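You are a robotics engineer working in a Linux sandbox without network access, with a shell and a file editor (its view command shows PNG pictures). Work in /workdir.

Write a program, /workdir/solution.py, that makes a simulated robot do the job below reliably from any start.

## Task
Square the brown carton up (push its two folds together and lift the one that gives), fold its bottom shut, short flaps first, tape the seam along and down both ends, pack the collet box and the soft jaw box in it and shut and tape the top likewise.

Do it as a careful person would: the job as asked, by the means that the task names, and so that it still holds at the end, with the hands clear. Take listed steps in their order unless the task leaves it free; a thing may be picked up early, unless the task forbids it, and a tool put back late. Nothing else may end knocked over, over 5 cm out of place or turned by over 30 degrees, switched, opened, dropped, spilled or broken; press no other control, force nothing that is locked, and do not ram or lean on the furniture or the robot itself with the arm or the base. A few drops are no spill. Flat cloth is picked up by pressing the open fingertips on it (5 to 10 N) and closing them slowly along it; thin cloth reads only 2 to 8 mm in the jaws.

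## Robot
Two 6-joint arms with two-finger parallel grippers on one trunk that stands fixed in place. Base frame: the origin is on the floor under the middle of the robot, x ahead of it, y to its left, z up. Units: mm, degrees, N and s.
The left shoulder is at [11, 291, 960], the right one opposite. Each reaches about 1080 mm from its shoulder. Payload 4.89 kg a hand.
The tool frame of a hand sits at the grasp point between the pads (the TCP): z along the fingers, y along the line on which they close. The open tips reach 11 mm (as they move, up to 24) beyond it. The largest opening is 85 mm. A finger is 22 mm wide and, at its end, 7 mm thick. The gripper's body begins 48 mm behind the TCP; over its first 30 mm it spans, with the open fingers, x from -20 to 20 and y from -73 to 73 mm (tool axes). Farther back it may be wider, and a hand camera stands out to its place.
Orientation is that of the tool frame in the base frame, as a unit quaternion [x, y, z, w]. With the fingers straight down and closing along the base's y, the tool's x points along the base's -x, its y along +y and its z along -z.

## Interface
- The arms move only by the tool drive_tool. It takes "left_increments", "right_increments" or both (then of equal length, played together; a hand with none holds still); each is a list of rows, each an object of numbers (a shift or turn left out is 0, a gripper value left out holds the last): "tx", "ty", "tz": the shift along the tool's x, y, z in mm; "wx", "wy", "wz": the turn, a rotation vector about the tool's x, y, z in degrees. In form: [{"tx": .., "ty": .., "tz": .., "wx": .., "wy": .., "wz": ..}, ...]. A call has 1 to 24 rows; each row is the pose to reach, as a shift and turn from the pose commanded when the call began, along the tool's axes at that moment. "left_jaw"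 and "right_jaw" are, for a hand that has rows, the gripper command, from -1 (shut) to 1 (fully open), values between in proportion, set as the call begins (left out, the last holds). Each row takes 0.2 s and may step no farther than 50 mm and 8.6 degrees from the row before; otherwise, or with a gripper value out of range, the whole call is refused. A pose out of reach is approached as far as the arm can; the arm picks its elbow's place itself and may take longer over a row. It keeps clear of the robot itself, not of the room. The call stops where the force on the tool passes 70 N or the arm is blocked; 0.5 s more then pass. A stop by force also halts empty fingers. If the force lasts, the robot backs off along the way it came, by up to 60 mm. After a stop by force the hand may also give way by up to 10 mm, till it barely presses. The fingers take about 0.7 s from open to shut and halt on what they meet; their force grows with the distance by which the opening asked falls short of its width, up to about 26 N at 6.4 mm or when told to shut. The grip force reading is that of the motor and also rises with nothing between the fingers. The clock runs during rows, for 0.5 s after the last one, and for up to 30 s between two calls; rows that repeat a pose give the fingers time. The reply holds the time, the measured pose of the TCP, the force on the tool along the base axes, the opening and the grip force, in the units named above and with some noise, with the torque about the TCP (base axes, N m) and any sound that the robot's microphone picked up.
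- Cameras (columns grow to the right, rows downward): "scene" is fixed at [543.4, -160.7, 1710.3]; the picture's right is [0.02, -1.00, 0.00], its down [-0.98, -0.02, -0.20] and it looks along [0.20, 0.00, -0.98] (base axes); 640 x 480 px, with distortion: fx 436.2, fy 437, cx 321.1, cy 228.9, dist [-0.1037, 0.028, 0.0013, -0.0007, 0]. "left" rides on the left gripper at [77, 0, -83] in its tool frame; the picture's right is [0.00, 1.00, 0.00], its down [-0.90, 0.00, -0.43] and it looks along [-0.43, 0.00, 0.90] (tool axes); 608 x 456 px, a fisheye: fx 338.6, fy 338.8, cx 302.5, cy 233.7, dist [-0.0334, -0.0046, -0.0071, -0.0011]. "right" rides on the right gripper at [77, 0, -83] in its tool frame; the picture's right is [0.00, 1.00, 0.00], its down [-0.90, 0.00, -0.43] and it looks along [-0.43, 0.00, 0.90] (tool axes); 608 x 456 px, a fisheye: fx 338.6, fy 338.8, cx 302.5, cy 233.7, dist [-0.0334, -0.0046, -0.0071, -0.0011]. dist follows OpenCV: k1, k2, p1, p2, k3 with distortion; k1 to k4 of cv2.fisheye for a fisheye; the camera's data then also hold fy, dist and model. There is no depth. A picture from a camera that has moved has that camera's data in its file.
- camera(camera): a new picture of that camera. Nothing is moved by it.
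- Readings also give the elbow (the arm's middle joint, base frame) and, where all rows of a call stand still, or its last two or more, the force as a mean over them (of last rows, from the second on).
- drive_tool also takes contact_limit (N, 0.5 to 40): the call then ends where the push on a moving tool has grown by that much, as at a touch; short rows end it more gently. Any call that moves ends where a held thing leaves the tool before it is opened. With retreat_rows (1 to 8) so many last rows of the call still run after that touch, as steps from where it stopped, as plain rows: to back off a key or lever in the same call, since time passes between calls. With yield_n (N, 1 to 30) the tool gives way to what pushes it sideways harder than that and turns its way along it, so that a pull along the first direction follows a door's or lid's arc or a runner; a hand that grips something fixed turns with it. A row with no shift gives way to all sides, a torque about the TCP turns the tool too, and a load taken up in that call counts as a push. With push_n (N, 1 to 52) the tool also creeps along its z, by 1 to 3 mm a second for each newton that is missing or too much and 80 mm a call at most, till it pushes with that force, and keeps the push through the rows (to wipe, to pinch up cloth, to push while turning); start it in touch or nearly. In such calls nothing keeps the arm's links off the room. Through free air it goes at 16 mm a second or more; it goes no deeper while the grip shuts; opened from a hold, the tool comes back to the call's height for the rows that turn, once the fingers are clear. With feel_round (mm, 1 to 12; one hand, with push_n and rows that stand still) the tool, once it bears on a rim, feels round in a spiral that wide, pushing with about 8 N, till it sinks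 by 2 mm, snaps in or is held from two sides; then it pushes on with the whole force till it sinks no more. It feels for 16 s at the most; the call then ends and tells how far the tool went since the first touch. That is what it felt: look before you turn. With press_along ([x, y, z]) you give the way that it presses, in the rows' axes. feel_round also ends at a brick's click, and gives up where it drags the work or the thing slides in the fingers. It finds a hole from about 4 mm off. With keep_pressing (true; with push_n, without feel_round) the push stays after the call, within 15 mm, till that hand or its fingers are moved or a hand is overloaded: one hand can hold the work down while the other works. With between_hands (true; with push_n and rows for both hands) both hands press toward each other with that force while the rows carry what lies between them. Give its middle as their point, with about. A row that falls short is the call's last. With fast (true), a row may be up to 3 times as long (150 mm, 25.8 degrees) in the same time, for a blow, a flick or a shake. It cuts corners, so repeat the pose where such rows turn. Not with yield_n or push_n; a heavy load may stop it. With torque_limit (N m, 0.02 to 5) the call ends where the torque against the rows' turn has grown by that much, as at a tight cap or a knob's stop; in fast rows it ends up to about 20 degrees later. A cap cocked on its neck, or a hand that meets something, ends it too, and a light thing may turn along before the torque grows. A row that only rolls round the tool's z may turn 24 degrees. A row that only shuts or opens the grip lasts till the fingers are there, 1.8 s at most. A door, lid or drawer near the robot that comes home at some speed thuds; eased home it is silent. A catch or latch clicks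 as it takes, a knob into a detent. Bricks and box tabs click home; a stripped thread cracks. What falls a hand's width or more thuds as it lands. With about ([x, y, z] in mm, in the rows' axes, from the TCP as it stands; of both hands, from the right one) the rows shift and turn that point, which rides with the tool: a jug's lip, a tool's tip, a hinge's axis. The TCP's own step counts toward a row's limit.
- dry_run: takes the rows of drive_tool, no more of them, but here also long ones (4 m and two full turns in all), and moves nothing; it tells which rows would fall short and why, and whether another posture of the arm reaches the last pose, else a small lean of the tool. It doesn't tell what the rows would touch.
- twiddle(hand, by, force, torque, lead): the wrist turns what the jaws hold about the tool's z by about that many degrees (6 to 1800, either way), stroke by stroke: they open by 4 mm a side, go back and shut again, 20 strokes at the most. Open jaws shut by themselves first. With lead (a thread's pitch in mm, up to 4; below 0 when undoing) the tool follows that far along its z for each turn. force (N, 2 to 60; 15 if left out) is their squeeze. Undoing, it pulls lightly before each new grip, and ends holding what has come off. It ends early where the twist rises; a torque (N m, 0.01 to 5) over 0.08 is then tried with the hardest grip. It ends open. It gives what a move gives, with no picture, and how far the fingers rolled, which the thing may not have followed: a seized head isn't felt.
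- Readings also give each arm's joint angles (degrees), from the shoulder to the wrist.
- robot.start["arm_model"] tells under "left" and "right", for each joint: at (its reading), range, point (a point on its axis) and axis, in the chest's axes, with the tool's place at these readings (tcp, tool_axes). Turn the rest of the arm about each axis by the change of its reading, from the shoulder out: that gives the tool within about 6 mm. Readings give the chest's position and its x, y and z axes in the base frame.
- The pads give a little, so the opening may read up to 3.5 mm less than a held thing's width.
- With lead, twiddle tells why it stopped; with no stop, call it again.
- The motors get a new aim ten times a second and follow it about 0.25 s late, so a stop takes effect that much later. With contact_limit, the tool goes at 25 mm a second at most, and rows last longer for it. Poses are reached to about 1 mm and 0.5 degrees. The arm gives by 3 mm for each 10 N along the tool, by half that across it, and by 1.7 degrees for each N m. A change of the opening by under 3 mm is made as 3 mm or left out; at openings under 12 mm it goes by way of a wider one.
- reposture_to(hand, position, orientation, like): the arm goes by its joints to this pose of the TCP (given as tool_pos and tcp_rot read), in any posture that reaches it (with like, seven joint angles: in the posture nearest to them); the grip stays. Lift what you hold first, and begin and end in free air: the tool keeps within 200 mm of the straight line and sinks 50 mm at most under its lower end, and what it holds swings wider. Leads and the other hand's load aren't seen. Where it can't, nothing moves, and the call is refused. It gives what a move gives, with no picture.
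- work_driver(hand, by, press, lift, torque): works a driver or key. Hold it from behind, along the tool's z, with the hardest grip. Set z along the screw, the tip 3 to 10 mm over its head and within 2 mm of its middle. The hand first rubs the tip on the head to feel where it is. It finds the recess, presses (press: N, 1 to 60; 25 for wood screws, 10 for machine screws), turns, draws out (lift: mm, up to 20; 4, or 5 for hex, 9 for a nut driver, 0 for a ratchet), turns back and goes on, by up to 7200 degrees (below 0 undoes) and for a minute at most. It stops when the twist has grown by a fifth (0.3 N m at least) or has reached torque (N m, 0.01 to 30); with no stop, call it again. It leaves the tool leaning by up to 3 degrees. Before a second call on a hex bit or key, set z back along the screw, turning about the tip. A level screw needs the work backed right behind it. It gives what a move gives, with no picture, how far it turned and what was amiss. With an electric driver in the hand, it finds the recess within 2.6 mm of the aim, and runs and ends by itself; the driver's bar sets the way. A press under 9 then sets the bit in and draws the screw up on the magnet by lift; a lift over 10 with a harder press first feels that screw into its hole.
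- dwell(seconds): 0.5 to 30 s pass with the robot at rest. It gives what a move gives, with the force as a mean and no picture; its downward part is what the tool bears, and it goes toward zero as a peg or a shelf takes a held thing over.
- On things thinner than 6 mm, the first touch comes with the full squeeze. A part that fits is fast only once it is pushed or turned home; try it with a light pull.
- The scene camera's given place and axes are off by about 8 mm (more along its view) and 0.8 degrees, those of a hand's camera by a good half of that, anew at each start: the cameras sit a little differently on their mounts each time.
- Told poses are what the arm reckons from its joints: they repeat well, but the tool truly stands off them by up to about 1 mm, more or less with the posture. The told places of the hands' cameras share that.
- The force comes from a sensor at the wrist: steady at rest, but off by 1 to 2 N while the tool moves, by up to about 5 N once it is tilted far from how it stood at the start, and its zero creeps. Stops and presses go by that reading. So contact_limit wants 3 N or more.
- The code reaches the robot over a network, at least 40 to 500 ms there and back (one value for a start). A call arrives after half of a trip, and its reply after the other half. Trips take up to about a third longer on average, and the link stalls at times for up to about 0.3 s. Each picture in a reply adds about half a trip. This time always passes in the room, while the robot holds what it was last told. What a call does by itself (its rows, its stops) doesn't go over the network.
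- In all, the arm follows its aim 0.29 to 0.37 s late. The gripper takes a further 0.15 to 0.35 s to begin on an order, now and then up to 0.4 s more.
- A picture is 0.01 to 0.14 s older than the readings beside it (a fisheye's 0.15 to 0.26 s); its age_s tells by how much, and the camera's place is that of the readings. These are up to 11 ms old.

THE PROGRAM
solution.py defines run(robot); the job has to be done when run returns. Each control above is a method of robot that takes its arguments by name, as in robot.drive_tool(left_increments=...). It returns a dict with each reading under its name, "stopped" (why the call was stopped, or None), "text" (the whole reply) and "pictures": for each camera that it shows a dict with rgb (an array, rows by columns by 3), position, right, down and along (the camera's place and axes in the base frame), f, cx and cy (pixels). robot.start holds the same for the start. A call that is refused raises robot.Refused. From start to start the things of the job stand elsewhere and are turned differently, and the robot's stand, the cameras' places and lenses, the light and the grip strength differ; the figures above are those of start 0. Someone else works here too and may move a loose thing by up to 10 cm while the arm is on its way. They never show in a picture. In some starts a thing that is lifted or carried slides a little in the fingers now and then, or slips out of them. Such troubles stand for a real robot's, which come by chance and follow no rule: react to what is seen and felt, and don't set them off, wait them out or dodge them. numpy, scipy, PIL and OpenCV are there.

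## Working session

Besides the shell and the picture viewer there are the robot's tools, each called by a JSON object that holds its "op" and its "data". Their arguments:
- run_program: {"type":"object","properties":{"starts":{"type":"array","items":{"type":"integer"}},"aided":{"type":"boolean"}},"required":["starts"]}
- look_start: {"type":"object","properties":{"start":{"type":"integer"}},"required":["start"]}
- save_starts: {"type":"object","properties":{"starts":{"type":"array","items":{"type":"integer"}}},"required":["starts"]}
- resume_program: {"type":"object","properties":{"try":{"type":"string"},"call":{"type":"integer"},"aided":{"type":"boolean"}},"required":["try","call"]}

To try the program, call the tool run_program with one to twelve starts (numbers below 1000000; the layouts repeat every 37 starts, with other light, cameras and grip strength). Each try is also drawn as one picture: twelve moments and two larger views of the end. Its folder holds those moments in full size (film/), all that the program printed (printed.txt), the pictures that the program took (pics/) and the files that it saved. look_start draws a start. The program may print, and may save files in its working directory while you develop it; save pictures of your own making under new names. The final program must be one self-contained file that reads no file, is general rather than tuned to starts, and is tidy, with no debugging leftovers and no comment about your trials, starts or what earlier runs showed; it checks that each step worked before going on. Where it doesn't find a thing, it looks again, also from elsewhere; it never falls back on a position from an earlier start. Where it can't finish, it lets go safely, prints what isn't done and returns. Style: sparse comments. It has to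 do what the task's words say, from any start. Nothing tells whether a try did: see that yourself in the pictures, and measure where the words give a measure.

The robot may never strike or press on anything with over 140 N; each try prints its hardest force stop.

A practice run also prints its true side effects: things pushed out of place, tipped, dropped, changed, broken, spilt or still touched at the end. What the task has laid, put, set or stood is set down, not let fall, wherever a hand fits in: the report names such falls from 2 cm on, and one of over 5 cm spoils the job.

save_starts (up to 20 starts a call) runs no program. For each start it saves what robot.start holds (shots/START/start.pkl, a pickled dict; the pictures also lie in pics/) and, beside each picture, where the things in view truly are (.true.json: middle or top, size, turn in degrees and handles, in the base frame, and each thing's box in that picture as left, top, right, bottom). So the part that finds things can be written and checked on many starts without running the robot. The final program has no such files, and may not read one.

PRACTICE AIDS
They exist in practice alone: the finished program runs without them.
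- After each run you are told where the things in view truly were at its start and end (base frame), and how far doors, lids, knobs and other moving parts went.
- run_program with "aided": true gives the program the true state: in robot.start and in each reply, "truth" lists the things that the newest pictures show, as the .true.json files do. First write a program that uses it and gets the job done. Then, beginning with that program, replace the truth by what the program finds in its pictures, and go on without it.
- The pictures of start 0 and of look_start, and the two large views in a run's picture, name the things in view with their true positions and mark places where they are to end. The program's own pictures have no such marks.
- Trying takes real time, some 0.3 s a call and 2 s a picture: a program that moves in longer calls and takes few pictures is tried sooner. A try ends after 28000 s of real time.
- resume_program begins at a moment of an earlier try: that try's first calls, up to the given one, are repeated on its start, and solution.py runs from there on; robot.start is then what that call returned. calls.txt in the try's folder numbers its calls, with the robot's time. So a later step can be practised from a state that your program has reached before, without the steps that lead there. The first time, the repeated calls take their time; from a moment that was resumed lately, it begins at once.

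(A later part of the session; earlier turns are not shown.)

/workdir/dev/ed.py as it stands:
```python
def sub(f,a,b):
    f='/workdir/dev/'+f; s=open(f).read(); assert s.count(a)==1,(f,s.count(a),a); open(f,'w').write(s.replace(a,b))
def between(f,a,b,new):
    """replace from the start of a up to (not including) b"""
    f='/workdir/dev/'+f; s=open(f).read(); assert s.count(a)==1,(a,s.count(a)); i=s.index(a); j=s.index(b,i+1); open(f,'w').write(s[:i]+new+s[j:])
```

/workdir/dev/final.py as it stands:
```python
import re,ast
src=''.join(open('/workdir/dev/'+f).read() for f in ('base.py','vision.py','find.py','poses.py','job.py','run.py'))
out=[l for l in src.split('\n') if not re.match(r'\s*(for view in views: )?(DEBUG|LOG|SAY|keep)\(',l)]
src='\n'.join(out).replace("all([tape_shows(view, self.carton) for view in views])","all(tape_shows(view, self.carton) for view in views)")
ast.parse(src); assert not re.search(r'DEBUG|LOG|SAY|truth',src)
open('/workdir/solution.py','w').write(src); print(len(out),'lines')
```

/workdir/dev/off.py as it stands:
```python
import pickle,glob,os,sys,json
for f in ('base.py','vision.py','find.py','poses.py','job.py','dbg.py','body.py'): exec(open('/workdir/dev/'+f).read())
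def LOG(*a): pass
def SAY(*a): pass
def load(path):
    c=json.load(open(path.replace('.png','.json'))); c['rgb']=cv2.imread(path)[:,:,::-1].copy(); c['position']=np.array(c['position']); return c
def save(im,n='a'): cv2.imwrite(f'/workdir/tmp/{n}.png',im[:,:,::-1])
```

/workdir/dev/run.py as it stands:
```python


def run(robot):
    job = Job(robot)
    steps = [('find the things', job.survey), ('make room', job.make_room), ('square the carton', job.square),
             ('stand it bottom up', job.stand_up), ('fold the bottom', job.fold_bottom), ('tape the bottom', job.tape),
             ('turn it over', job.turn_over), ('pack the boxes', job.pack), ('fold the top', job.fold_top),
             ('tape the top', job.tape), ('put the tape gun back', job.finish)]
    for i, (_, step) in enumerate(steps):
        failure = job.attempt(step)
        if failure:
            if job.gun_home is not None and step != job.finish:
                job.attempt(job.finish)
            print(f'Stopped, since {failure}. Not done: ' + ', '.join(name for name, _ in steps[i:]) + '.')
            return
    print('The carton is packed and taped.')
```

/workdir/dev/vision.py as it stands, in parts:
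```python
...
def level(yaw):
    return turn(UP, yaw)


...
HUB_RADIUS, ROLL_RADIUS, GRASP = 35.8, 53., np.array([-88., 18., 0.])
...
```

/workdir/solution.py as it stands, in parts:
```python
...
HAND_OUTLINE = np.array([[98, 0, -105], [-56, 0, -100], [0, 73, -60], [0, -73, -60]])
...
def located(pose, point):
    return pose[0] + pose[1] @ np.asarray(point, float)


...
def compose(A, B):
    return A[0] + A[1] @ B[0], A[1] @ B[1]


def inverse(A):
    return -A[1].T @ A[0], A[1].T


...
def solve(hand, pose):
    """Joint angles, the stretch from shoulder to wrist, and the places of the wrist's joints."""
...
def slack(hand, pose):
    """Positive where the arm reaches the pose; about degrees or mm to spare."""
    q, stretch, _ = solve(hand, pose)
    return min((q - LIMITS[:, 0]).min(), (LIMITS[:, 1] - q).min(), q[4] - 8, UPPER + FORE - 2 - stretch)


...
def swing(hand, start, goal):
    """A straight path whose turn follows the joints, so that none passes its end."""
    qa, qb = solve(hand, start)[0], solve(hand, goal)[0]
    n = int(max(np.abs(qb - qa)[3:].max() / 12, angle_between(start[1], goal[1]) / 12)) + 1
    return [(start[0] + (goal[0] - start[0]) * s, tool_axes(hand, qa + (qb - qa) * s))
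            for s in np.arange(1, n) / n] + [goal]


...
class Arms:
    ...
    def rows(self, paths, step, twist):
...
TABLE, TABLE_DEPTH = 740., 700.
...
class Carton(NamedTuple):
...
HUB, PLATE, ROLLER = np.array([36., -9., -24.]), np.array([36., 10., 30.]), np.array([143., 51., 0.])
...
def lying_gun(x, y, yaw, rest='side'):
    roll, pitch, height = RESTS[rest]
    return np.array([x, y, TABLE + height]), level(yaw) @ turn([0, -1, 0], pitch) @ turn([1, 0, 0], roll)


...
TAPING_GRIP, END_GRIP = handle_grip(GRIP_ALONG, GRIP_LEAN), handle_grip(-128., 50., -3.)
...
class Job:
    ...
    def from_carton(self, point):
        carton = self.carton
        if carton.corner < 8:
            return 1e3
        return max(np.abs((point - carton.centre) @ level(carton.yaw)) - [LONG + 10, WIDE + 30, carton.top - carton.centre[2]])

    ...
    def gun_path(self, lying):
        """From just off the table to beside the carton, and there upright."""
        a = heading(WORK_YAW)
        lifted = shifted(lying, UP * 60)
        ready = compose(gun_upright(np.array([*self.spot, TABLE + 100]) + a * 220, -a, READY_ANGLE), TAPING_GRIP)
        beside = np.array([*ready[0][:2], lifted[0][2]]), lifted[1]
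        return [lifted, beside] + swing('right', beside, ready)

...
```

```bash
cd /workdir; cat > tmp/d7.py <<'E'
exec(open('/workdir/dev/off.py').read())
import itertools
job=Job.__new__(Job); job.leaflet=None
worst=[]
for spot in ([690,-40],[750,25],[600,-90],[620,-104],[655,-16],[760,0]):
  job.spot=np.array(spot,float); job.carton=Carton(job.spot,-45,1,88,(52,89,52,89))
  for g in ([1070,-283,38],[1053,-455,34],[969,-341,55],[975,-245,60],[1004,-376,20],[960,-300,75]):
    job.gun=np.array(g,float); grip=compose(lying_gun(*g),TAPING_GRIP)
    if slack('right',grip)<10: continue
    P=job.gun_path(grip); A=Arms.__new__(Arms); A.aim={'right':grip}; R=A.rows({'right':P},35,8)['right']
    guns=[compose(p,inverse(TAPING_GRIP)) for p in R[2:]]
    low=min(min(located(q,ROLLER+[0,0,z])[2]-12 for z in (-24,29)) for q in guns)-TABLE
    near=min(job.from_carton(located(q,ROLLER)) for q in guns)
    print(spot,g,len(R),'slack',round(min(slack('right',p) for p in R)),'roller low',round(low),'to carton',round(near),'hand low',round(min((p[0]+HAND_OUTLINE@p[1].T)[:,2].min() for p in R)-TABLE),'wrist low',round(min(solve('right',p)[2][:,2].min() for p in R)-TABLE))
E
python3 tmp/d7.py; python3 dev/final.py; cp solution.py dev/final_073.py; diff dev/final_069.py solution.py
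```

```text
[690, -40] [1070, -283, 38] 34 slack 11 roller low 48 to carton 68 hand low 112 wrist low 246
[690, -40] [1053, -455, 34] 37 slack 16 roller low 48 to carton 68 hand low 112 wrist low 249
[690, -40] [969, -341, 55] 31 slack 16 roller low 48 to carton 67 hand low 112 wrist low 251
[690, -40] [975, -245, 60] 27 slack 16 roller low 48 to carton 67 hand low 112 wrist low 251
[690, -40] [1004, -376, 20] 36 slack 16 roller low 48 to carton 68 hand low 112 wrist low 240
[690, -40] [960, -300, 75] 28 slack 16 roller low 48 to carton 66 hand low 112 wrist low 251
[750, 25] [1070, -283, 38] 33 slack 11 roller low 48 to carton 68 hand low 112 wrist low 239
[750, 25] [1053, -455, 34] 38 slack 19 roller low 48 to carton 68 hand low 112 wrist low 239
[750, 25] [969, -341, 55] 33 slack 19 roller low 48 to carton 67 hand low 112 wrist low 239
[750, 25] [975, -245, 60] 29 slack 19 roller low 48 to carton 67 hand low 112 wrist low 239
[750, 25] [1004, -376, 20] 38 slack 12 roller low 48 to carton 69 hand low 112 wrist low 239
[750, 25] [960, -300, 75] 30 slack -3 roller low 48 to carton 66 hand low 112 wrist low 239
[600, -90] [1070, -283, 38] 36 slack 11 roller low 48 to carton 66 hand low 112 wrist low 246
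[600, -90] [1053, -455, 34] 37 slack 13 roller low 48 to carton 67 hand low 112 wrist low 249
[600, -90] [969, -341, 55] 32 slack 13 roller low 48 to carton 66 hand low 112 wrist low 260
[600, -90] [975, -245, 60] 30 slack 13 roller low 48 to carton 66 hand low 112 wrist low 259
[600, -90] [1004, -376, 20] 38 slack 13 roller low 48 to carton 67 hand low 112 wrist low 240
[600, -90] [960, -300, 75] 30 slack 13 roller low 48 to carton 65 hand low 112 wrist low 272
[620, -104] [1070, -283, 38] 36 slack 11 roller low 48 to carton 66 hand low 112 wrist low 246
[620, -104] [1053, -455, 34] 36 slack 13 roller low 48 to carton 67 hand low 112 wrist low 249
[620, -104] [969, -341, 55] 31 slack 13 roller low 48 to carton 66 hand low 112 wrist low 260
[620, -104] [975, -245, 60] 30 slack 13 roller low 48 to carton 66 hand low 112 wrist low 259
[620, -104] [1004, -376, 20] 38 slack 13 roller low 48 to carton 67 hand low 112 wrist low 240
[620, -104] [960, -300, 75] 29 slack 13 roller low 48 to carton 65 hand low 112 wrist low 274
[655, -16] [1070, -283, 38] 35 slack 11 roller low 48 to carton 68 hand low 112 wrist low 246
[655, -16] [1053, -455, 34] 38 slack 16 roller low 48 to carton 68 hand low 112 wrist low 248
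[655, -16] [969, -341, 55] 32 slack 16 roller low 48 to carton 67 hand low 112 wrist low 248
[655, -16] [975, -245, 60] 28 slack 16 roller low 48 to carton 67 hand low 112 wrist low 248
[655, -16] [1004, -376, 20] 37 slack 15 roller low 48 to carton 69 hand low 112 wrist low 240
[655, -16] [960, -300, 75] 29 slack 16 roller low 48 to carton 66 hand low 112 wrist low 248
[760, 0] [1070, -283, 38] 33 slack 11 roller low 48 to carton 68 hand low 112 wrist low 242
[760, 0] [1053, -455, 34] 37 slack 18 roller low 48 to carton 68 hand low 112 wrist low 242
[760, 0] [969, -341, 55] 33 slack 18 roller low 48 to carton 67 hand low 112 wrist low 242
[760, 0] [975, -245, 60] 28 slack 12 roller low 48 to carton 67 hand low 112 wrist low 242
[760, 0] [1004, -376, 20] 37 slack 13 roller low 48 to carton 69 hand low 112 wrist low 240
[760, 0] [960, -300, 75] 29 slack -11 roller low 48 to carton 66 hand low 112 wrist low 242
1697 lines
540c540,541
<     'side': (180, 0, 29.), 'wrong side': (0, 0, 27.), 'roll': (90, 22, 48.), 'roller': (-90, 7, 45.)}
---
>     'side': (180, 0, 29.), 'wrong side': (0, 0, 27.),
>     'roll and tail': (90, 22, 48.), 'roll and roller': (90, -48, 85.), 'roller and tail': (-90, 7, 45.)}
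556c557,558
<     return blocks(disc(pose, HUB * [1, 1, 0], ROLL_RADIUS, 24.) + [(p + R @ GRASP, R, (62, 10, 15)), (p + R @ ROLLER, R, (11, 11, 24))])
---
>     handle, roller, tape = (p + R @ GRASP, R, (62, 10, 15)), (p + R @ ROLLER, R, (11, 11, 24)), (p + R @ [107, 11, 0], R @ level(61), (50, .5, 24))
>     return blocks(disc(pose, HUB * [1, 1, 0], ROLL_RADIUS, 24.) + [handle, roller, tape])
642a645,652
> def gun_by_handle(eye, ends, rest):
>     """x, y, yaw of a gun that rests so, with its handle's tail and root in line with the eye and these points."""
>     heights = [located(lying_gun(0, 0, 0, rest), GRASP + [s, 0, 0])[2] for s in (-62, 62)]
>     tail, root = (eye + (end - eye) * (height - eye[2]) / (end[2] - eye[2]) for end, height in zip(ends, heights))
>     yaw = np.degrees(np.arctan2(root[1] - tail[1], root[0] - tail[0]))
>     return [*((tail + root) / 2 - lying_gun(0, 0, yaw, rest)[1] @ GRASP)[:2], yaw]
> 
> 
648,649c658,660
<             guess = [x, y] - (lying_gun(0, 0, yaw, rest)[1] @ GRASP)[:2]
<             pose, agree, against = fit([view], lambda p: gun_blocks(lying_gun(*p, rest)), [*guess, yaw], [50, 50, 20], 'warm')
---
>             ends = [x, y, TABLE + 35] + np.outer([-.5, .5], heading(yaw)) * (length - width / 3)
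>             guess = gun_by_handle(view.frame()[0], ends, rest)
>             pose, agree, against = fit([view], lambda p: gun_blocks(lying_gun(*p, rest)), guess, [50, 50, 20], 'warm')
1019c1030
<     def drag(self, hand, path, height, opening):
---
>     def drag(self, hand, path, height, opening, press=5):
1023c1034
<         touched = not arms.move(step=4, contact_limit=5, **{hand: shifted(poses[0], -UP * 8)})
---
>         touched = not arms.move(step=4, contact_limit=press, **{hand: shifted(poses[0], -UP * 1.6 * press)})
1027c1038
<             arms.move(**{hand: [shifted(pose, UP * (level_off - 4)) for pose in poses]})
---
>             arms.move(**{hand: [shifted(pose, UP * (level_off - .8 * press)) for pose in poses]})
1532c1543
<         if self.drag('right', path, start[2], opening):
---
>         if self.drag('right', path, start[2], opening, 9):
1537c1548
<         """Draws a far gun nearer by the rim of its roll, its roller or its handle, whichever is nearest."""
---
>         """Draws a far gun nearer by its hub, or else by the next best part in reach. It tilts under a press elsewhere."""
1539,1542c1550,1554
<         rim = toward(located(pose, HUB * [1, 1, 0]), SHOULDER * [1, 1, 0] + UP * pose[0][2], 43)
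<         parts = (rim + UP * 24, located(pose, ROLLER) + UP * 24, located(pose, GRASP - [30, 0, 0]) + UP * 15)
<         start = min(parts, key=from_shoulder)
<         if self.drag('right', [(*start[:2], 0), (*toward(start[:2], SHOULDER[:2], 100), 0)], start[2], 0):
---
>         hub = located(pose, HUB * [1, 1, 0])
>         tops = [toward(hub, SHOULDER * [1, 1, 0] + UP * hub[2], off) + UP * 24 for off in (0, 12, 24, 36)]
>         tops += [located(pose, GRASP + [s, 0, 0]) + UP * 15 for s in (40, 0, -45)] + [located(pose, ROLLER) + UP * 24]
>         start = min(tops, key=lambda top: max(from_shoulder(top), 1076))
>         if self.drag('right', [(*start[:2], 0), (*toward(start[:2], SHOULDER[:2], 100), 0)], start[2], 0, 11):
1569c1581
<         """From just off the table to upright beside the carton."""
---
>         """From just off the table to beside the carton, and there upright."""
1572,1573c1584,1586
<         ready = compose(gun_upright(np.array([*self.spot, TABLE + 150]) + a * 220, -a, READY_ANGLE), TAPING_GRIP)
<         return [lifted] + swing('right', lifted, ready)
---
>         ready = compose(gun_upright(np.array([*self.spot, TABLE + 100]) + a * 220, -a, READY_ANGLE), TAPING_GRIP)
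>         beside = np.array([*ready[0][:2], lifted[0][2]]), lifted[1]
>         return [lifted, beside] + swing('right', beside, ready)
```

```bash
cd /workdir; python3 - <<'E'
exec(open('/workdir/dev/ed.py').read())
sub('job.py',"""        return [lifted, beside] + swing('right', beside, ready)
""","""        way = [lifted, beside] + swing('right', beside, ready)
        return way if min(slack('right', pose) for pose in way) > 5 else [lifted] + swing('right', lifted, ready)
""")
sub('vision.py',"""    handle, roller, tape = (p + R @ GRASP, R, (62, 10, 15)), (p + R @ ROLLER, R, (11, 11, 24)), (p + R @ [107, 11, 0], R @ level(61), (50, .5, 24))
""","""    handle, roller = (p + R @ GRASP, R, (62, 10, 15)), (p + R @ ROLLER, R, (11, 11, 24))
    tape = p + R @ [107, 11, 0], R @ level(61), (50, .5, 24)
""")
E
python3 tmp/d7.py | awk '{print $8,$11}' | sort -n | head -4; python3 dev/final.py; cp solution.py dev/final_073.py
```

```text
11 48
11 48
11 48
11 48
1699 lines
```

{"op": "run_program", "data": {"starts": [348,349,350,351,352,353,354,355,356,357,358,359]}}

```text
start 348: the program ran to its end; ended at 1034 s after 448 calls; force stops 0; side effects: none; picture: runs/073_start348/film.png
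truly, at the start (base frame, mm): brown carton middle [727.0, 47.0, 742.0], turned -62.0 degrees; collet box middle [502.0, 76.0, 758.0], turned -19.0 degrees; brown carton inside top [688.0, 26.0, 813.0], turned -62.0 degrees; soft jaw box middle [647.0, 238.0, 760.0], turned 76.0 degrees; brown carton left top flap middle [786.0, 112.0, 748.0], turned to 0.0 degrees (shut 90.0, open 0.0); brown carton back bottom flap middle [718.0, -117.0, 751.0], turned to 0.0 degrees (shut 90.0, open 0.0); leaflet middle [990.0, 201.0, 873.0], turned -43.0 degrees; brown carton left wall middle [713.0, 73.0, 748.0], turned to 2.0 degrees (shut 90.0, open 0.0); brown carton front top flap middle [803.0, 88.0, 742.0], turned to 0.0 degrees (shut 90.0, open 0.0); brown carton front bottom flap middle [651.0, 6.0, 742.0], turned to 0.0 degrees (shut 90.0, open 0.0); brown carton left bottom flap middle [641.0, 34.0, 748.0], turned to 0.0 degrees (shut 90.0, open 0.0); brown carton back wall middle [794.0, -76.0, 751.0], turned to 178.0 degrees (shut 90.0, open 0.0)
truly, at the end (base frame, mm): brown carton middle [716.0, 43.0, 792.0], turned -46.0 degrees
truly, parts that move: brown carton left top flap turns from 90 (shut) to 0 (open) degrees: 0 at the start, 0 to 118.2 on the way, 89.9 at the end; brown carton back bottom flap turns from 90 (shut) to 0 (open) degrees: 0 at the start, 0 to 90.3 on the way, 90 at the end; brown carton left wall turns from 90 (shut) to 0 (open) degrees: 2 at the start, 2 to 135 on the way, 88.8 at the end; brown carton front top flap turns from 90 (shut) to 0 (open) degrees: 0 at the start, -42.6 to 90.3 on the way, 90.2 at the end; brown carton front bottom flap turns from 90 (shut) to 0 (open) degrees: 0 at the start, 0 to 90.4 on the way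, 90 at the end; brown carton left bottom flap turns from 90 (shut) to 0 (open) degrees: 0 at the start, 0 to 144.4 on the way, 89.7 at the end; brown carton back wall turns from 90 (shut) to 0 (open) degrees: 178 at the start, 45 to 178 on the way, 91.2 at the end; brown carton back top flap turns from 90 (shut) to 0 (open) degrees: 0 at the start, -48.3 to 90.3 on the way, 90.1 at the end
The carton is packed and taped.

start 349: the program ran to its end; ended at 1241 s after 514 calls; force stops 0; side effects: none; picture: runs/073_start349/film.png
truly, at the start (base frame, mm): brown carton middle [797.0, -132.0, 742.0], turned -50.0 degrees; collet box middle [610.0, 23.0, 758.0], turned -132.0 degrees; brown carton inside top [763.0, -161.0, 813.0], turned -50.0 degrees; soft jaw box middle [808.0, 167.0, 760.0], turned -14.0 degrees; brown carton front bottom flap middle [731.0, -188.0, 742.0], turned to 0.0 degrees (shut 90.0, open 0.0); brown carton left bottom flap middle [715.0, -162.0, 748.0], turned to 0.0 degrees (shut 90.0, open 0.0); brown carton back bottom flap middle [822.0, -294.0, 751.0], turned to 0.0 degrees (shut 90.0, open 0.0); brown carton left wall middle [778.0, -109.0, 748.0], turned to 2.0 degrees (shut 90.0, open 0.0); brown carton left top flap middle [841.0, -56.0, 748.0], turned to 0.0 degrees (shut 90.0, open 0.0); brown carton back wall middle [888.0, -239.0, 751.0], turned to 178.0 degrees (shut 90.0, open 0.0); brown carton front top flap middle [863.0, -76.0, 742.0], turned to 0.0 degrees (shut 90.0, open 0.0)
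truly, at the end (base frame, mm): brown carton middle [743.0, 12.0, 792.0], turned -45.0 degrees
truly, parts that move: brown carton front bottom flap turns from 90 (shut) to 0 (open) degrees: 0 at the start, 0 to 90.4 on the way, 90 at the end; brown carton left bottom flap turns from 90 (shut) to 0 (open) degrees: 0 at the start, 0 to 159.6 on the way, 89.7 at the end; brown carton back bottom flap turns from 90 (shut) to 0 (open) degrees: 0 at the start, 0 to 90.4 on the way, 90 at the end; brown carton left wall turns from 90 (shut) to 0 (open) degrees: 2 at the start, 2 to 135 on the way, 89.1 at the end; brown carton left top flap turns from 90 (shut) to 0 (open) degrees: 0 at the start, 0 to 117.1 on the way, 89.9 at the end; brown carton back wall turns from 90 (shut) to 0 (open) degrees: 178 at the start, 45 to 178 on the way, 90.9 at the end; brown carton front top flap turns from 90 (shut) to 0 (open) degrees: 0 at the start, -45.4 to 90.3 on the way, 90.2 at the end; brown carton back top flap turns from 90 (shut) to 0 (open) degrees: 0 at the start, -45.6 to 90.3 on the way, 90.1 at the end
The carton is packed and taped.

start 350: the program ran to its end; ended at 1232 s after 461 calls; force stops 0; side effects: none; picture: runs/073_start350/film.png
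truly, at the start (base frame, mm): brown carton middle [718.0, 11.0, 742.0], turned -45.0 degrees; collet box middle [460.0, 163.0, 758.0], turned 17.0 degrees; brown carton inside top [686.0, -21.0, 813.0], turned -45.0 degrees; soft jaw box middle [651.0, 279.0, 760.0], turned 53.0 degrees; brown carton left bottom flap middle [638.0, -26.0, 748.0], turned to 0.0 degrees (shut 90.0, open 0.0); brown carton front bottom flap middle [657.0, -50.0, 742.0], turned to 0.0 degrees (shut 90.0, open 0.0); brown carton back bottom flap middle [756.0, -149.0, 751.0], turned to 0.0 degrees (shut 90.0, open 0.0); brown carton left wall middle [696.0, 32.0, 748.0], turned to 2.0 degrees (shut 90.0, open 0.0); brown carton back wall middle [817.0, -88.0, 751.0], turned to 178.0 degrees (shut 90.0, open 0.0); brown carton left top flap middle [755.0, 90.0, 748.0], turned to 0.0 degrees (shut 90.0, open 0.0); brown carton front top flap middle [779.0, 72.0, 742.0], turned to 0.0 degrees (shut 90.0, open 0.0); brown carton back top flap middle [878.0, -27.0, 751.0], turned to 0.0 degrees (shut 90.0, open 0.0)
truly, at the end (base frame, mm): brown carton middle [741.0, 36.0, 792.0], turned -44.0 degrees
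truly, parts that move: brown carton left bottom flap turns from 90 (shut) to 0 (open) degrees: 0 at the start, 0 to 157.1 on the way, 89.7 at the end; brown carton front bottom flap turns from 90 (shut) to 0 (open) degrees: 0 at the start, 0 to 90.4 on the way, 90 at the end; brown carton back bottom flap turns from 90 (shut) to 0 (open) degrees: 0 at the start, 0 to 90.4 on the way, 90 at the end; brown carton left wall turns from 90 (shut) to 0 (open) degrees: 2 at the start, 2 to 135 on the way, 88.6 at the end; brown carton back wall turns from 90 (shut) to 0 (open) degrees: 178 at the start, 45 to 178 on the way, 91.4 at the end; brown carton left top flap turns from 90 (shut) to 0 (open) degrees: 0 at the start, 0 to 117 on the way, 89.9 at the end; brown carton front top flap turns from 90 (shut) to 0 (open) degrees: 0 at the start, -42.2 to 90.3 on the way, 90.2 at the end; brown carton back top flap turns from 90 (shut) to 0 (open) degrees: 0 at the start, -48.9 to 90.3 on the way, 90 at the end
The carton is packed and taped.

start 351: the program ran to its end; ended at 1121 s after 468 calls; force stops 0; side effects: none; picture: runs/073_start351/film.png
truly, at the start (base frame, mm): brown carton middle [782.0, -153.0, 742.0], turned -67.0 degrees; collet box middle [547.0, -38.0, 758.0], turned -147.0 degrees; brown carton inside top [740.0, -170.0, 813.0], turned -67.0 degrees; soft jaw box middle [540.0, 91.0, 760.0], turned 36.0 degrees; brown carton front bottom flap middle [702.0, -186.0, 742.0], turned to 0.0 degrees (shut 90.0, open 0.0); brown carton left bottom flap middle [694.0, -157.0, 748.0], turned to 0.0 degrees (shut 90.0, open 0.0); brown carton back bottom flap middle [756.0, -315.0, 751.0], turned to 0.0 degrees (shut 90.0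, open 0.0); brown carton right bottom flap middle [771.0, -342.0, 744.0], turned to -0.0 degrees (shut 90.0, open 0.0); brown carton left wall middle [770.0, -125.0, 748.0], turned to 2.0 degrees (shut 90.0, open 0.0); brown carton back wall middle [836.0, -282.0, 751.0], turned to 178.0 degrees (shut 90.0, open 0.0)
truly, at the end (base frame, mm): brown carton middle [679.0, -52.0, 792.0], turned -45.0 degrees
truly, parts that move: brown carton front bottom flap turns from 90 (shut) to 0 (open) degrees: 0 at the start, 0 to 90.3 on the way, 90 at the end; brown carton left bottom flap turns from 90 (shut) to 0 (open) degrees: 0 at the start, 0 to 147.9 on the way, 89.7 at the end; brown carton back bottom flap turns from 90 (shut) to 0 (open) degrees: 0 at the start, 0 to 90.3 on the way, 90 at the end; brown carton right bottom flap turns from 90 (shut) to 0 (open) degrees: -0 at the start, -0 to 150.3 on the way, 89.7 at the end; brown carton left wall turns from 90 (shut) to 0 (open) degrees: 2 at the start, 2 to 135 on the way, 88 at the end; brown carton back wall turns from 90 (shut) to 0 (open) degrees: 178 at the start, 45 to 178 on the way, 92 at the end; brown carton left top flap turns from 90 (shut) to 0 (open) degrees: 0 at the start, 0 to 116.3 on the way, 89.9 at the end; brown carton front top flap turns from 90 (shut) to 0 (open) degrees: 0 at the start, -42.1 to 90.3 on the way, 90.2 at the end
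The carton is packed and taped.

start 352: the program ran to its end; ended at 970 s after 424 calls; force stops 0; side effects: none; picture: runs/073_start352/film.png
truly, at the start (base frame, mm): brown carton middle [699.0, -109.0, 742.0], turned -67.0 degrees; collet box middle [488.0, 60.0, 758.0], turned -138.0 degrees; brown carton inside top [658.0, -127.0, 813.0], turned -67.0 degrees; soft jaw box middle [664.0, 155.0, 760.0], turned -66.0 degrees; brown carton back bottom flap middle [676.0, -272.0, 751.0], turned to 0.0 degrees (shut 90.0, open 0.0); brown carton front bottom flap middle [620.0, -143.0, 742.0], turned to 0.0 degrees (shut 90.0, open 0.0); brown carton left bottom flap middle [612.0, -114.0, 748.0], turned to 0.0 degrees (shut 90.0, open 0.0); brown carton back wall middle [755.0, -237.0, 751.0], turned to 178.0 degrees (shut 90.0, open 0.0); brown carton left wall middle [687.0, -81.0, 748.0], turned to 2.0 degrees (shut 90.0, open 0.0); brown carton back top flap middle [834.0, -203.0, 751.0], turned to 0.0 degrees (shut 90.0, open 0.0); brown carton front top flap middle [778.0, -75.0, 742.0], turned to 0.0 degrees (shut 90.0, open 0.0); brown carton left top flap middle [763.0, -48.0, 748.0], turned to 0.0 degrees (shut 90.0, open 0.0); red tape gun middle [953.0, -328.0, 769.0], turned 67.0 degrees
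truly, at the end (base frame, mm): brown carton middle [686.0, -42.0, 792.0], turned -46.0 degrees
truly, parts that move: brown carton back bottom flap turns from 90 (shut) to 0 (open) degrees: 0 at the start, 0 to 90.3 on the way, 90 at the end; brown carton front bottom flap turns from 90 (shut) to 0 (open) degrees: 0 at the start, 0 to 90.4 on the way, 90 at the end; brown carton left bottom flap turns from 90 (shut) to 0 (open) degrees: 0 at the start, 0 to 151.7 on the way, 89.7 at the end; brown carton back wall turns from 90 (shut) to 0 (open) degrees: 178 at the start, 45 to 178 on the way, 92.2 at the end; brown carton left wall turns from 90 (shut) to 0 (open) degrees: 2 at the start, 2 to 135 on the way, 87.8 at the end; brown carton back top flap turns from 90 (shut) to 0 (open) degrees: 0 at the start, -48.2 to 90.2 on the way, 89.9 at the end; brown carton front top flap turns from 90 (shut) to 0 (open) degrees: 0 at the start, -42.2 to 90.1 on the way, 90 at the end; brown carton left top flap turns from 90 (shut) to 0 (open) degrees: 0 at the start, 0 to 115.7 on the way, 89.7 at the end
The carton is packed and taped.

start 353: the program ran to its end; ended at 630 s after 281 calls; force stops 0; side effects: none; picture: runs/073_start353/film.png
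truly, at the start (base frame, mm): brown carton middle [718.0, -131.0, 742.0], turned -45.0 degrees; collet box middle [503.0, 51.0, 758.0], turned 139.0 degrees; brown carton inside top [686.0, -162.0, 813.0], turned -45.0 degrees; soft jaw box middle [669.0, 106.0, 760.0], turned 47.0 degrees; brown carton back bottom flap middle [756.0, -291.0, 751.0], turned to 0.0 degrees (shut 90.0, open 0.0); brown carton front bottom flap middle [657.0, -192.0, 742.0], turned to 0.0 degrees (shut 90.0, open 0.0); brown carton back wall middle [817.0, -230.0, 751.0], turned to 178.0 degrees (shut 90.0, open 0.0); brown carton left bottom flap middle [638.0, -168.0, 748.0], turned to 0.0 degrees (shut 90.0, open 0.0); brown carton left top flap middle [755.0, -51.0, 748.0], turned to 0.0 degrees (shut 90.0, open 0.0); brown carton left wall middle [696.0, -110.0, 748.0], turned to 2.0 degrees (shut 90.0, open 0.0); brown carton front top flap middle [779.0, -70.0, 742.0], turned to 0.0 degrees (shut 90.0, open 0.0); brown carton back top flap middle [878.0, -169.0, 751.0], turned to 0.0 degrees (shut 90.0, open 0.0); red tape gun middle [1004.0, -376.0, 769.0], turned 55.0 degrees
truly, at the end (base frame, mm): brown carton middle [607.0, -149.0, 861.0], turned -36.0 degrees; collet box middle [537.0, 247.0, 758.0], turned -135.0 degrees; brown carton inside top [649.0, -91.0, 906.0], turned -36.0 degrees; soft jaw box middle [667.0, 205.0, 760.0], turned -135.0 degrees
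truly, parts that move: brown carton back bottom flap turns from 90 (shut) to 0 (open) degrees: 0 at the start, 0 to 90.4 on the way, 90.3 at the end; brown carton front bottom flap turns from 90 (shut) to 0 (open) degrees: 0 at the start, 0 to 90.4 on the way, 90.3 at the end; brown carton back wall turns from 90 (shut) to 0 (open) degrees: 178 at the start, 45 to 178 on the way, 91.9 at the end; brown carton left bottom flap turns from 90 (shut) to 0 (open) degrees: 0 at the start, 0 to 154.5 on the way, 92.5 at the end; brown carton left top flap turns from 90 (shut) to 0 (open) degrees: 0 at the start, 0 to 0 on the way, 0 at the end; brown carton left wall turns from 90 (shut) to 0 (open) degrees: 2 at the start, 2 to 135 on the way, 88.1 at the end; brown carton front top flap turns from 90 (shut) to 0 (open) degrees: 0 at the start, 0 to 0.9 on the way, 0.7 at the end; brown carton back top flap turns from 90 (shut) to 0 (open) degrees: 0 at the start, -0.2 to 0.9 on the way, 0.6 at the end
Stopped, since a hand met something on its way down. Not done: turn it over, pack the boxes, fold the top, tape the top, put the tape gun back.

start 354: the program ran to its end; ended at 1068 s after 452 calls; force stops 0; side effects: none; picture: runs/073_start354/film.png
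truly, at the start (base frame, mm): brown carton middle [736.0, -145.0, 742.0], turned -18.0 degrees; collet box middle [632.0, 62.0, 758.0], turned 97.0 degrees; brown carton inside top [723.0, -188.0, 813.0], turned -18.0 degrees; soft jaw box middle [789.0, 63.0, 760.0], turned 143.0 degrees; brown carton left bottom flap middle [683.0, -215.0, 748.0], turned to 0.0 degrees (shut 90.0, open 0.0); brown carton front bottom flap middle [710.0, -228.0, 742.0], turned to 0.0 degrees (shut 90.0, open 0.0); brown carton left wall middle [708.0, -136.0, 748.0], turned to 2.0 degrees (shut 90.0, open 0.0); brown carton back bottom flap middle [843.0, -270.0, 751.0], turned to 0.0 degrees (shut 90.0, open 0.0); brown carton left top flap middle [733.0, -58.0, 748.0], turned to 0.0 degrees (shut 90.0, open 0.0); brown carton back wall middle [870.0, -188.0, 751.0], turned to 178.0 degrees (shut 90.0, open 0.0); brown carton front top flap middle [763.0, -63.0, 742.0], turned to 0.0 degrees (shut 90.0, open 0.0)
truly, at the end (base frame, mm): brown carton middle [718.0, -15.0, 792.0], turned -45.0 degrees
truly, parts that move: brown carton left bottom flap turns from 90 (shut) to 0 (open) degrees: 0 at the start, 0 to 146.1 on the way, 89.7 at the end; brown carton front bottom flap turns from 90 (shut) to 0 (open) degrees: 0 at the start, 0 to 90.4 on the way, 90 at the end; brown carton left wall turns from 90 (shut) to 0 (open) degrees: 2 at the start, 2 to 135 on the way, 87.8 at the end; brown carton back bottom flap turns from 90 (shut) to 0 (open) degrees: 0 at the start, 0 to 90.3 on the way, 90 at the end; brown carton left top flap turns from 90 (shut) to 0 (open) degrees: 0 at the start, 0 to 117 on the way, 89.9 at the end; brown carton back wall turns from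 90 (shut) to 0 (open) degrees: 178 at the start, 45 to 178 on the way, 92.2 at the end; brown carton front top flap turns from 90 (shut) to 0 (open) degrees: 0 at the start, -50.1 to 90.3 on the way, 90.2 at the end; brown carton back top flap turns from 90 (shut) to 0 (open) degrees: 0 at the start, -40.9 to 90.3 on the way, 90.1 at the end
The carton is packed and taped.

start 355: the program ran to its end; ended at 1095 s after 442 calls; force stops 0; side effects: none; picture: runs/073_start355/film.png
truly, at the start (base frame, mm): brown carton middle [814.0, -1.0, 742.0], turned -67.0 degrees; collet box middle [589.0, 45.0, 758.0], turned 159.0 degrees; brown carton inside top [773.0, -19.0, 813.0], turned -67.0 degrees; soft jaw box middle [714.0, 211.0, 760.0], turned 108.0 degrees; brown carton back bottom flap middle [790.0, -163.0, 751.0], turned to 0.0 degrees (shut 90.0, open 0.0); brown carton front bottom flap middle [735.0, -35.0, 742.0], turned to 0.0 degrees (shut 90.0, open 0.0); brown carton left bottom flap middle [726.0, -6.0, 748.0], turned to 0.0 degrees (shut 90.0, open 0.0); brown carton back wall middle [870.0, -129.0, 751.0], turned to 178.0 degrees (shut 90.0, open 0.0); brown carton left wall middle [802.0, 27.0, 748.0], turned to 2.0 degrees (shut 90.0, open 0.0)
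truly, at the end (base frame, mm): brown carton middle [742.0, 14.0, 792.0], turned -46.0 degrees
truly, parts that move: brown carton back bottom flap turns from 90 (shut) to 0 (open) degrees: 0 at the start, 0 to 90.3 on the way, 90 at the end; brown carton front bottom flap turns from 90 (shut) to 0 (open) degrees: 0 at the start, 0 to 90.4 on the way, 90 at the end; brown carton left bottom flap turns from 90 (shut) to 0 (open) degrees: 0 at the start, 0 to 150.5 on the way, 89.7 at the end; brown carton back wall turns from 90 (shut) to 0 (open) degrees: 178 at the start, 45 to 178 on the way, 92 at the end; brown carton left wall turns from 90 (shut) to 0 (open) degrees: 2 at the start, 2 to 135 on the way, 88 at the end; brown carton left top flap turns from 90 (shut) to 0 (open) degrees: 0 at the start, 0 to 116.9 on the way, 89.8 at the end; brown carton front top flap turns from 90 (shut) to 0 (open) degrees: 0 at the start, -43.3 to 90.2 on the way, 90.1 at the end; brown carton back top flap turns from 90 (shut) to 0 (open) degrees: 0 at the start, -46.9 to 90.3 on the way, 90 at the end
The carton is packed and taped.

start 356: the program ran to its end; ended at 1170 s after 479 calls; force stops 0; side effects: none; picture: runs/073_start356/film.png
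truly, at the start (base frame, mm): brown carton middle [691.0, -64.0, 742.0], turned -49.0 degrees; collet box middle [563.0, 67.0, 758.0], turned 111.0 degrees; brown carton inside top [658.0, -93.0, 813.0], turned -49.0 degrees; soft jaw box middle [600.0, 187.0, 760.0], turned 109.0 degrees; brown carton back bottom flap middle [719.0, -226.0, 751.0], turned to 0.0 degrees (shut 90.0, open 0.0); brown carton front bottom flap middle [627.0, -120.0, 742.0], turned to 0.0 degrees (shut 90.0, open 0.0); brown carton back wall middle [784.0, -169.0, 751.0], turned to 178.0 degrees (shut 90.0, open 0.0); brown carton left bottom flap middle [610.0, -95.0, 748.0], turned to 0.0 degrees (shut 90.0, open 0.0); brown carton left wall middle [672.0, -41.0, 748.0], turned to 2.0 degrees (shut 90.0, open 0.0); brown carton back top flap middle [849.0, -112.0, 751.0], turned to 0.0 degrees (shut 90.0, open 0.0); brown carton left top flap middle [734.0, 13.0, 748.0], turned to 0.0 degrees (shut 90.0, open 0.0); leaflet middle [898.0, 135.0, 873.0], turned -42.0 degrees; brown carton front top flap middle [756.0, -7.0, 742.0], turned to 0.0 degrees (shut 90.0, open 0.0)
truly, at the end (base frame, mm): brown carton middle [729.0, -27.0, 792.0], turned -44.0 degrees
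truly, parts that move: brown carton back bottom flap turns from 90 (shut) to 0 (open) degrees: 0 at the start, 0 to 90.4 on the way, 90 at the end; brown carton front bottom flap turns from 90 (shut) to 0 (open) degrees: 0 at the start, 0 to 90.4 on the way, 90 at the end; brown carton back wall turns from 90 (shut) to 0 (open) degrees: 178 at the start, 45 to 178 on the way, 92.3 at the end; brown carton left bottom flap turns from 90 (shut) to 0 (open) degrees: 0 at the start, 0 to 148.8 on the way, 89.7 at the end; brown carton left wall turns from 90 (shut) to 0 (open) degrees: 2 at the start, 2 to 135 on the way, 87.7 at the end; brown carton back top flap turns from 90 (shut) to 0 (open) degrees: 0 at the start, -49.7 to 90.3 on the way, 90.1 at the end; brown carton left top flap turns from 90 (shut) to 0 (open) degrees: 0 at the start, 0 to 116 on the way, 89.8 at the end; brown carton front top flap turns from 90 (shut) to 0 (open) degrees: 0 at the start, -41.7 to 90.2 on the way, 90.1 at the end
The carton is packed and taped.

start 357: the program ran to its end; ended at 1061 s after 441 calls; force stops 0; side effects: none; picture: runs/073_start357/film.png
truly, at the start (base frame, mm): brown carton middle [824.0, -95.0, 742.0], turned -45.0 degrees; collet box middle [670.0, 4.0, 758.0], turned 146.0 degrees; brown carton inside top [792.0, -127.0, 813.0], turned -45.0 degrees; soft jaw box middle [788.0, 119.0, 760.0], turned 46.0 degrees; brown carton front bottom flap middle [763.0, -157.0, 742.0], turned to 0.0 degrees (shut 90.0, open 0.0); brown carton left bottom flap middle [744.0, -132.0, 748.0], turned to 0.0 degrees (shut 90.0, open 0.0); brown carton back bottom flap middle [862.0, -255.0, 751.0], turned to 0.0 degrees (shut 90.0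, open 0.0); brown carton left wall middle [802.0, -74.0, 748.0], turned to 2.0 degrees (shut 90.0, open 0.0); brown carton back wall middle [923.0, -194.0, 751.0], turned to 178.0 degrees (shut 90.0, open 0.0); brown carton left top flap middle [861.0, -16.0, 748.0], turned to 0.0 degrees (shut 90.0, open 0.0)
truly, at the end (base frame, mm): brown carton middle [752.0, 22.0, 792.0], turned -45.0 degrees
truly, parts that move: brown carton front bottom flap turns from 90 (shut) to 0 (open) degrees: 0 at the start, 0 to 90.4 on the way, 90 at the end; brown carton left bottom flap turns from 90 (shut) to 0 (open) degrees: 0 at the start, 0 to 152.1 on the way, 89.7 at the end; brown carton back bottom flap turns from 90 (shut) to 0 (open) degrees: 0 at the start, 0 to 90.4 on the way, 90 at the end; brown carton left wall turns from 90 (shut) to 0 (open) degrees: 2 at the start, 2 to 135 on the way, 87.9 at the end; brown carton back wall turns from 90 (shut) to 0 (open) degrees: 178 at the start, 45 to 178 on the way, 92.1 at the end; brown carton left top flap turns from 90 (shut) to 0 (open) degrees: 0 at the start, 0 to 116.5 on the way, 89.9 at the end; brown carton front top flap turns from 90 (shut) to 0 (open) degrees: 0 at the start, -40.5 to 90.3 on the way, 90.3 at the end; brown carton back top flap turns from 90 (shut) to 0 (open) degrees: 0 at the start, -48.9 to 90.3 on the way, 90.1 at the end
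The carton is packed and taped.

start 358: the program ran to its end; ended at 1058 s after 443 calls; force stops 0; side effects: none; picture: runs/073_start358/film.png
truly, at the start (base frame, mm): brown carton middle [753.0, -166.0, 742.0], turned -45.0 degrees; collet box middle [573.0, -124.0, 758.0], turned 37.0 degrees; brown carton inside top [722.0, -198.0, 813.0], turned -45.0 degrees; soft jaw box middle [515.0, 46.0, 760.0], turned 132.0 degrees; brown carton back bottom flap middle [791.0, -326.0, 751.0], turned to 0.0 degrees (shut 90.0, open 0.0); brown carton front bottom flap middle [692.0, -227.0, 742.0], turned to 0.0 degrees (shut 90.0, open 0.0); brown carton left bottom flap middle [673.0, -203.0, 748.0], turned to 0.0 degrees (shut 90.0, open 0.0); brown carton back wall middle [852.0, -265.0, 751.0], turned to 178.0 degrees (shut 90.0, open 0.0); brown carton left wall middle [732.0, -145.0, 748.0], turned to 2.0 degrees (shut 90.0, open 0.0); brown carton left top flap middle [790.0, -87.0, 748.0], turned to 0.0 degrees (shut 90.0, open 0.0); brown carton back top flap middle [913.0, -204.0, 751.0], turned to 0.0 degrees (shut 90.0, open 0.0); brown carton front top flap middle [814.0, -105.0, 742.0], turned to 0.0 degrees (shut 90.0, open 0.0)
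truly, at the end (base frame, mm): brown carton middle [696.0, -34.0, 792.0], turned -45.0 degrees
truly, parts that move: brown carton back bottom flap turns from 90 (shut) to 0 (open) degrees: 0 at the start, 0 to 90.4 on the way, 90 at the end; brown carton front bottom flap turns from 90 (shut) to 0 (open) degrees: 0 at the start, 0 to 90.4 on the way, 90 at the end; brown carton left bottom flap turns from 90 (shut) to 0 (open) degrees: 0 at the start, 0 to 153.8 on the way, 89.7 at the end; brown carton back wall turns from 90 (shut) to 0 (open) degrees: 178 at the start, 45 to 178 on the way, 91.9 at the end; brown carton left wall turns from 90 (shut) to 0 (open) degrees: 2 at the start, 2 to 135 on the way, 88.1 at the end; brown carton left top flap turns from 90 (shut) to 0 (open) degrees: 0 at the start, 0 to 117.3 on the way, 89.9 at the end; brown carton back top flap turns from 90 (shut) to 0 (open) degrees: 0 at the start, -42.2 to 90.3 on the way, 90.1 at the end; brown carton front top flap turns from 90 (shut) to 0 (open) degrees: 0 at the start, -49.3 to 90.3 on the way, 90.3 at the end
The carton is packed and taped.

start 359: the program ran to its end; ended at 1076 s after 450 calls; force stops 0; side effects: none; picture: runs/073_start359/film.png
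truly, at the start (base frame, mm): brown carton middle [718.0, -202.0, 742.0], turned -45.0 degrees; collet box middle [470.0, -45.0, 758.0], turned 3.0 degrees; brown carton inside top [686.0, -233.0, 813.0], turned -45.0 degrees; soft jaw box middle [636.0, 85.0, 760.0], turned 75.0 degrees; brown carton back bottom flap middle [756.0, -362.0, 751.0], turned to 0.0 degrees (shut 90.0, open 0.0); brown carton front bottom flap middle [657.0, -263.0, 742.0], turned to 0.0 degrees (shut 90.0, open 0.0); brown carton left bottom flap middle [638.0, -239.0, 748.0], turned to 0.0 degrees (shut 90.0, open 0.0); brown carton back wall middle [817.0, -300.0, 751.0], turned to 178.0 degrees (shut 90.0, open 0.0); brown carton left wall middle [696.0, -180.0, 748.0], turned to 2.0 degrees (shut 90.0, open 0.0); brown carton back top flap middle [878.0, -239.0, 751.0], turned to 0.0 degrees (shut 90.0, open 0.0); brown carton left top flap middle [755.0, -122.0, 748.0], turned to 0.0 degrees (shut 90.0, open 0.0); brown carton front top flap middle [779.0, -140.0, 742.0], turned to 0.0 degrees (shut 90.0, open 0.0)
truly, at the end (base frame, mm): brown carton middle [668.0, -65.0, 792.0], turned -45.0 degrees
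truly, parts that move: brown carton back bottom flap turns from 90 (shut) to 0 (open) degrees: 0 at the start, 0 to 90.3 on the way, 90 at the end; brown carton front bottom flap turns from 90 (shut) to 0 (open) degrees: 0 at the start, 0 to 90.4 on the way, 90 at the end; brown carton left bottom flap turns from 90 (shut) to 0 (open) degrees: 0 at the start, 0 to 151.7 on the way, 89.7 at the end; brown carton back wall turns from 90 (shut) to 0 (open) degrees: 178 at the start, 45 to 178 on the way, 91.9 at the end; brown carton left wall turns from 90 (shut) to 0 (open) degrees: 2 at the start, 2 to 135 on the way, 88.1 at the end; brown carton back top flap turns from 90 (shut) to 0 (open) degrees: 0 at the start, -44.1 to 90.3 on the way, 90.1 at the end; brown carton left top flap turns from 90 (shut) to 0 (open) degrees: 0 at the start, 0 to 116.9 on the way, 89.9 at the end; brown carton front top flap turns from 90 (shut) to 0 (open) degrees: 0 at the start, -46.9 to 90.3 on the way, 90.2 at the end
The carton is packed and taped.
```

```bash
cd /workdir; ls runs | tail -20; ls runs/073_start353 | head; tail -30 runs/073_start353/printed.txt; tail -20 runs/073_start353/calls.txt
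```

```text
071_start137
071_start203
071_start237
071_start330
071_start338
071_start344
071_start347
072_start347
073_start348
073_start349
073_start350
073_start351
073_start352
073_start353
073_start354
073_start355
073_start356
073_start357
073_start358
073_start359
calls.txt
film
film.png
pics
printed.txt
solution.py
Stopped, since a hand met something on its way down. Not done: turn it over, pack the boxes, fold the top, tape the top, put the tape gun back.
262 576.4 s dwell
263 576.5 s camera
264 584.4 s drive_tool
265 586.9 s drive_tool
266 590.0 s drive_tool
267 594.7 s drive_tool
268 595.9 s drive_tool
269 601.4 s drive_tool
270 604.5 s drive_tool
271 605.6 s dwell
272 605.7 s camera
273 611.2 s drive_tool
274 613.7 s drive_tool
275 617.7 s drive_tool
276 618.7 s drive_tool
277 619.6 s drive_tool
278 623.6 s drive_tool
279 624.7 s dwell
280 624.8 s camera
281 629.6 s drive_tool
```

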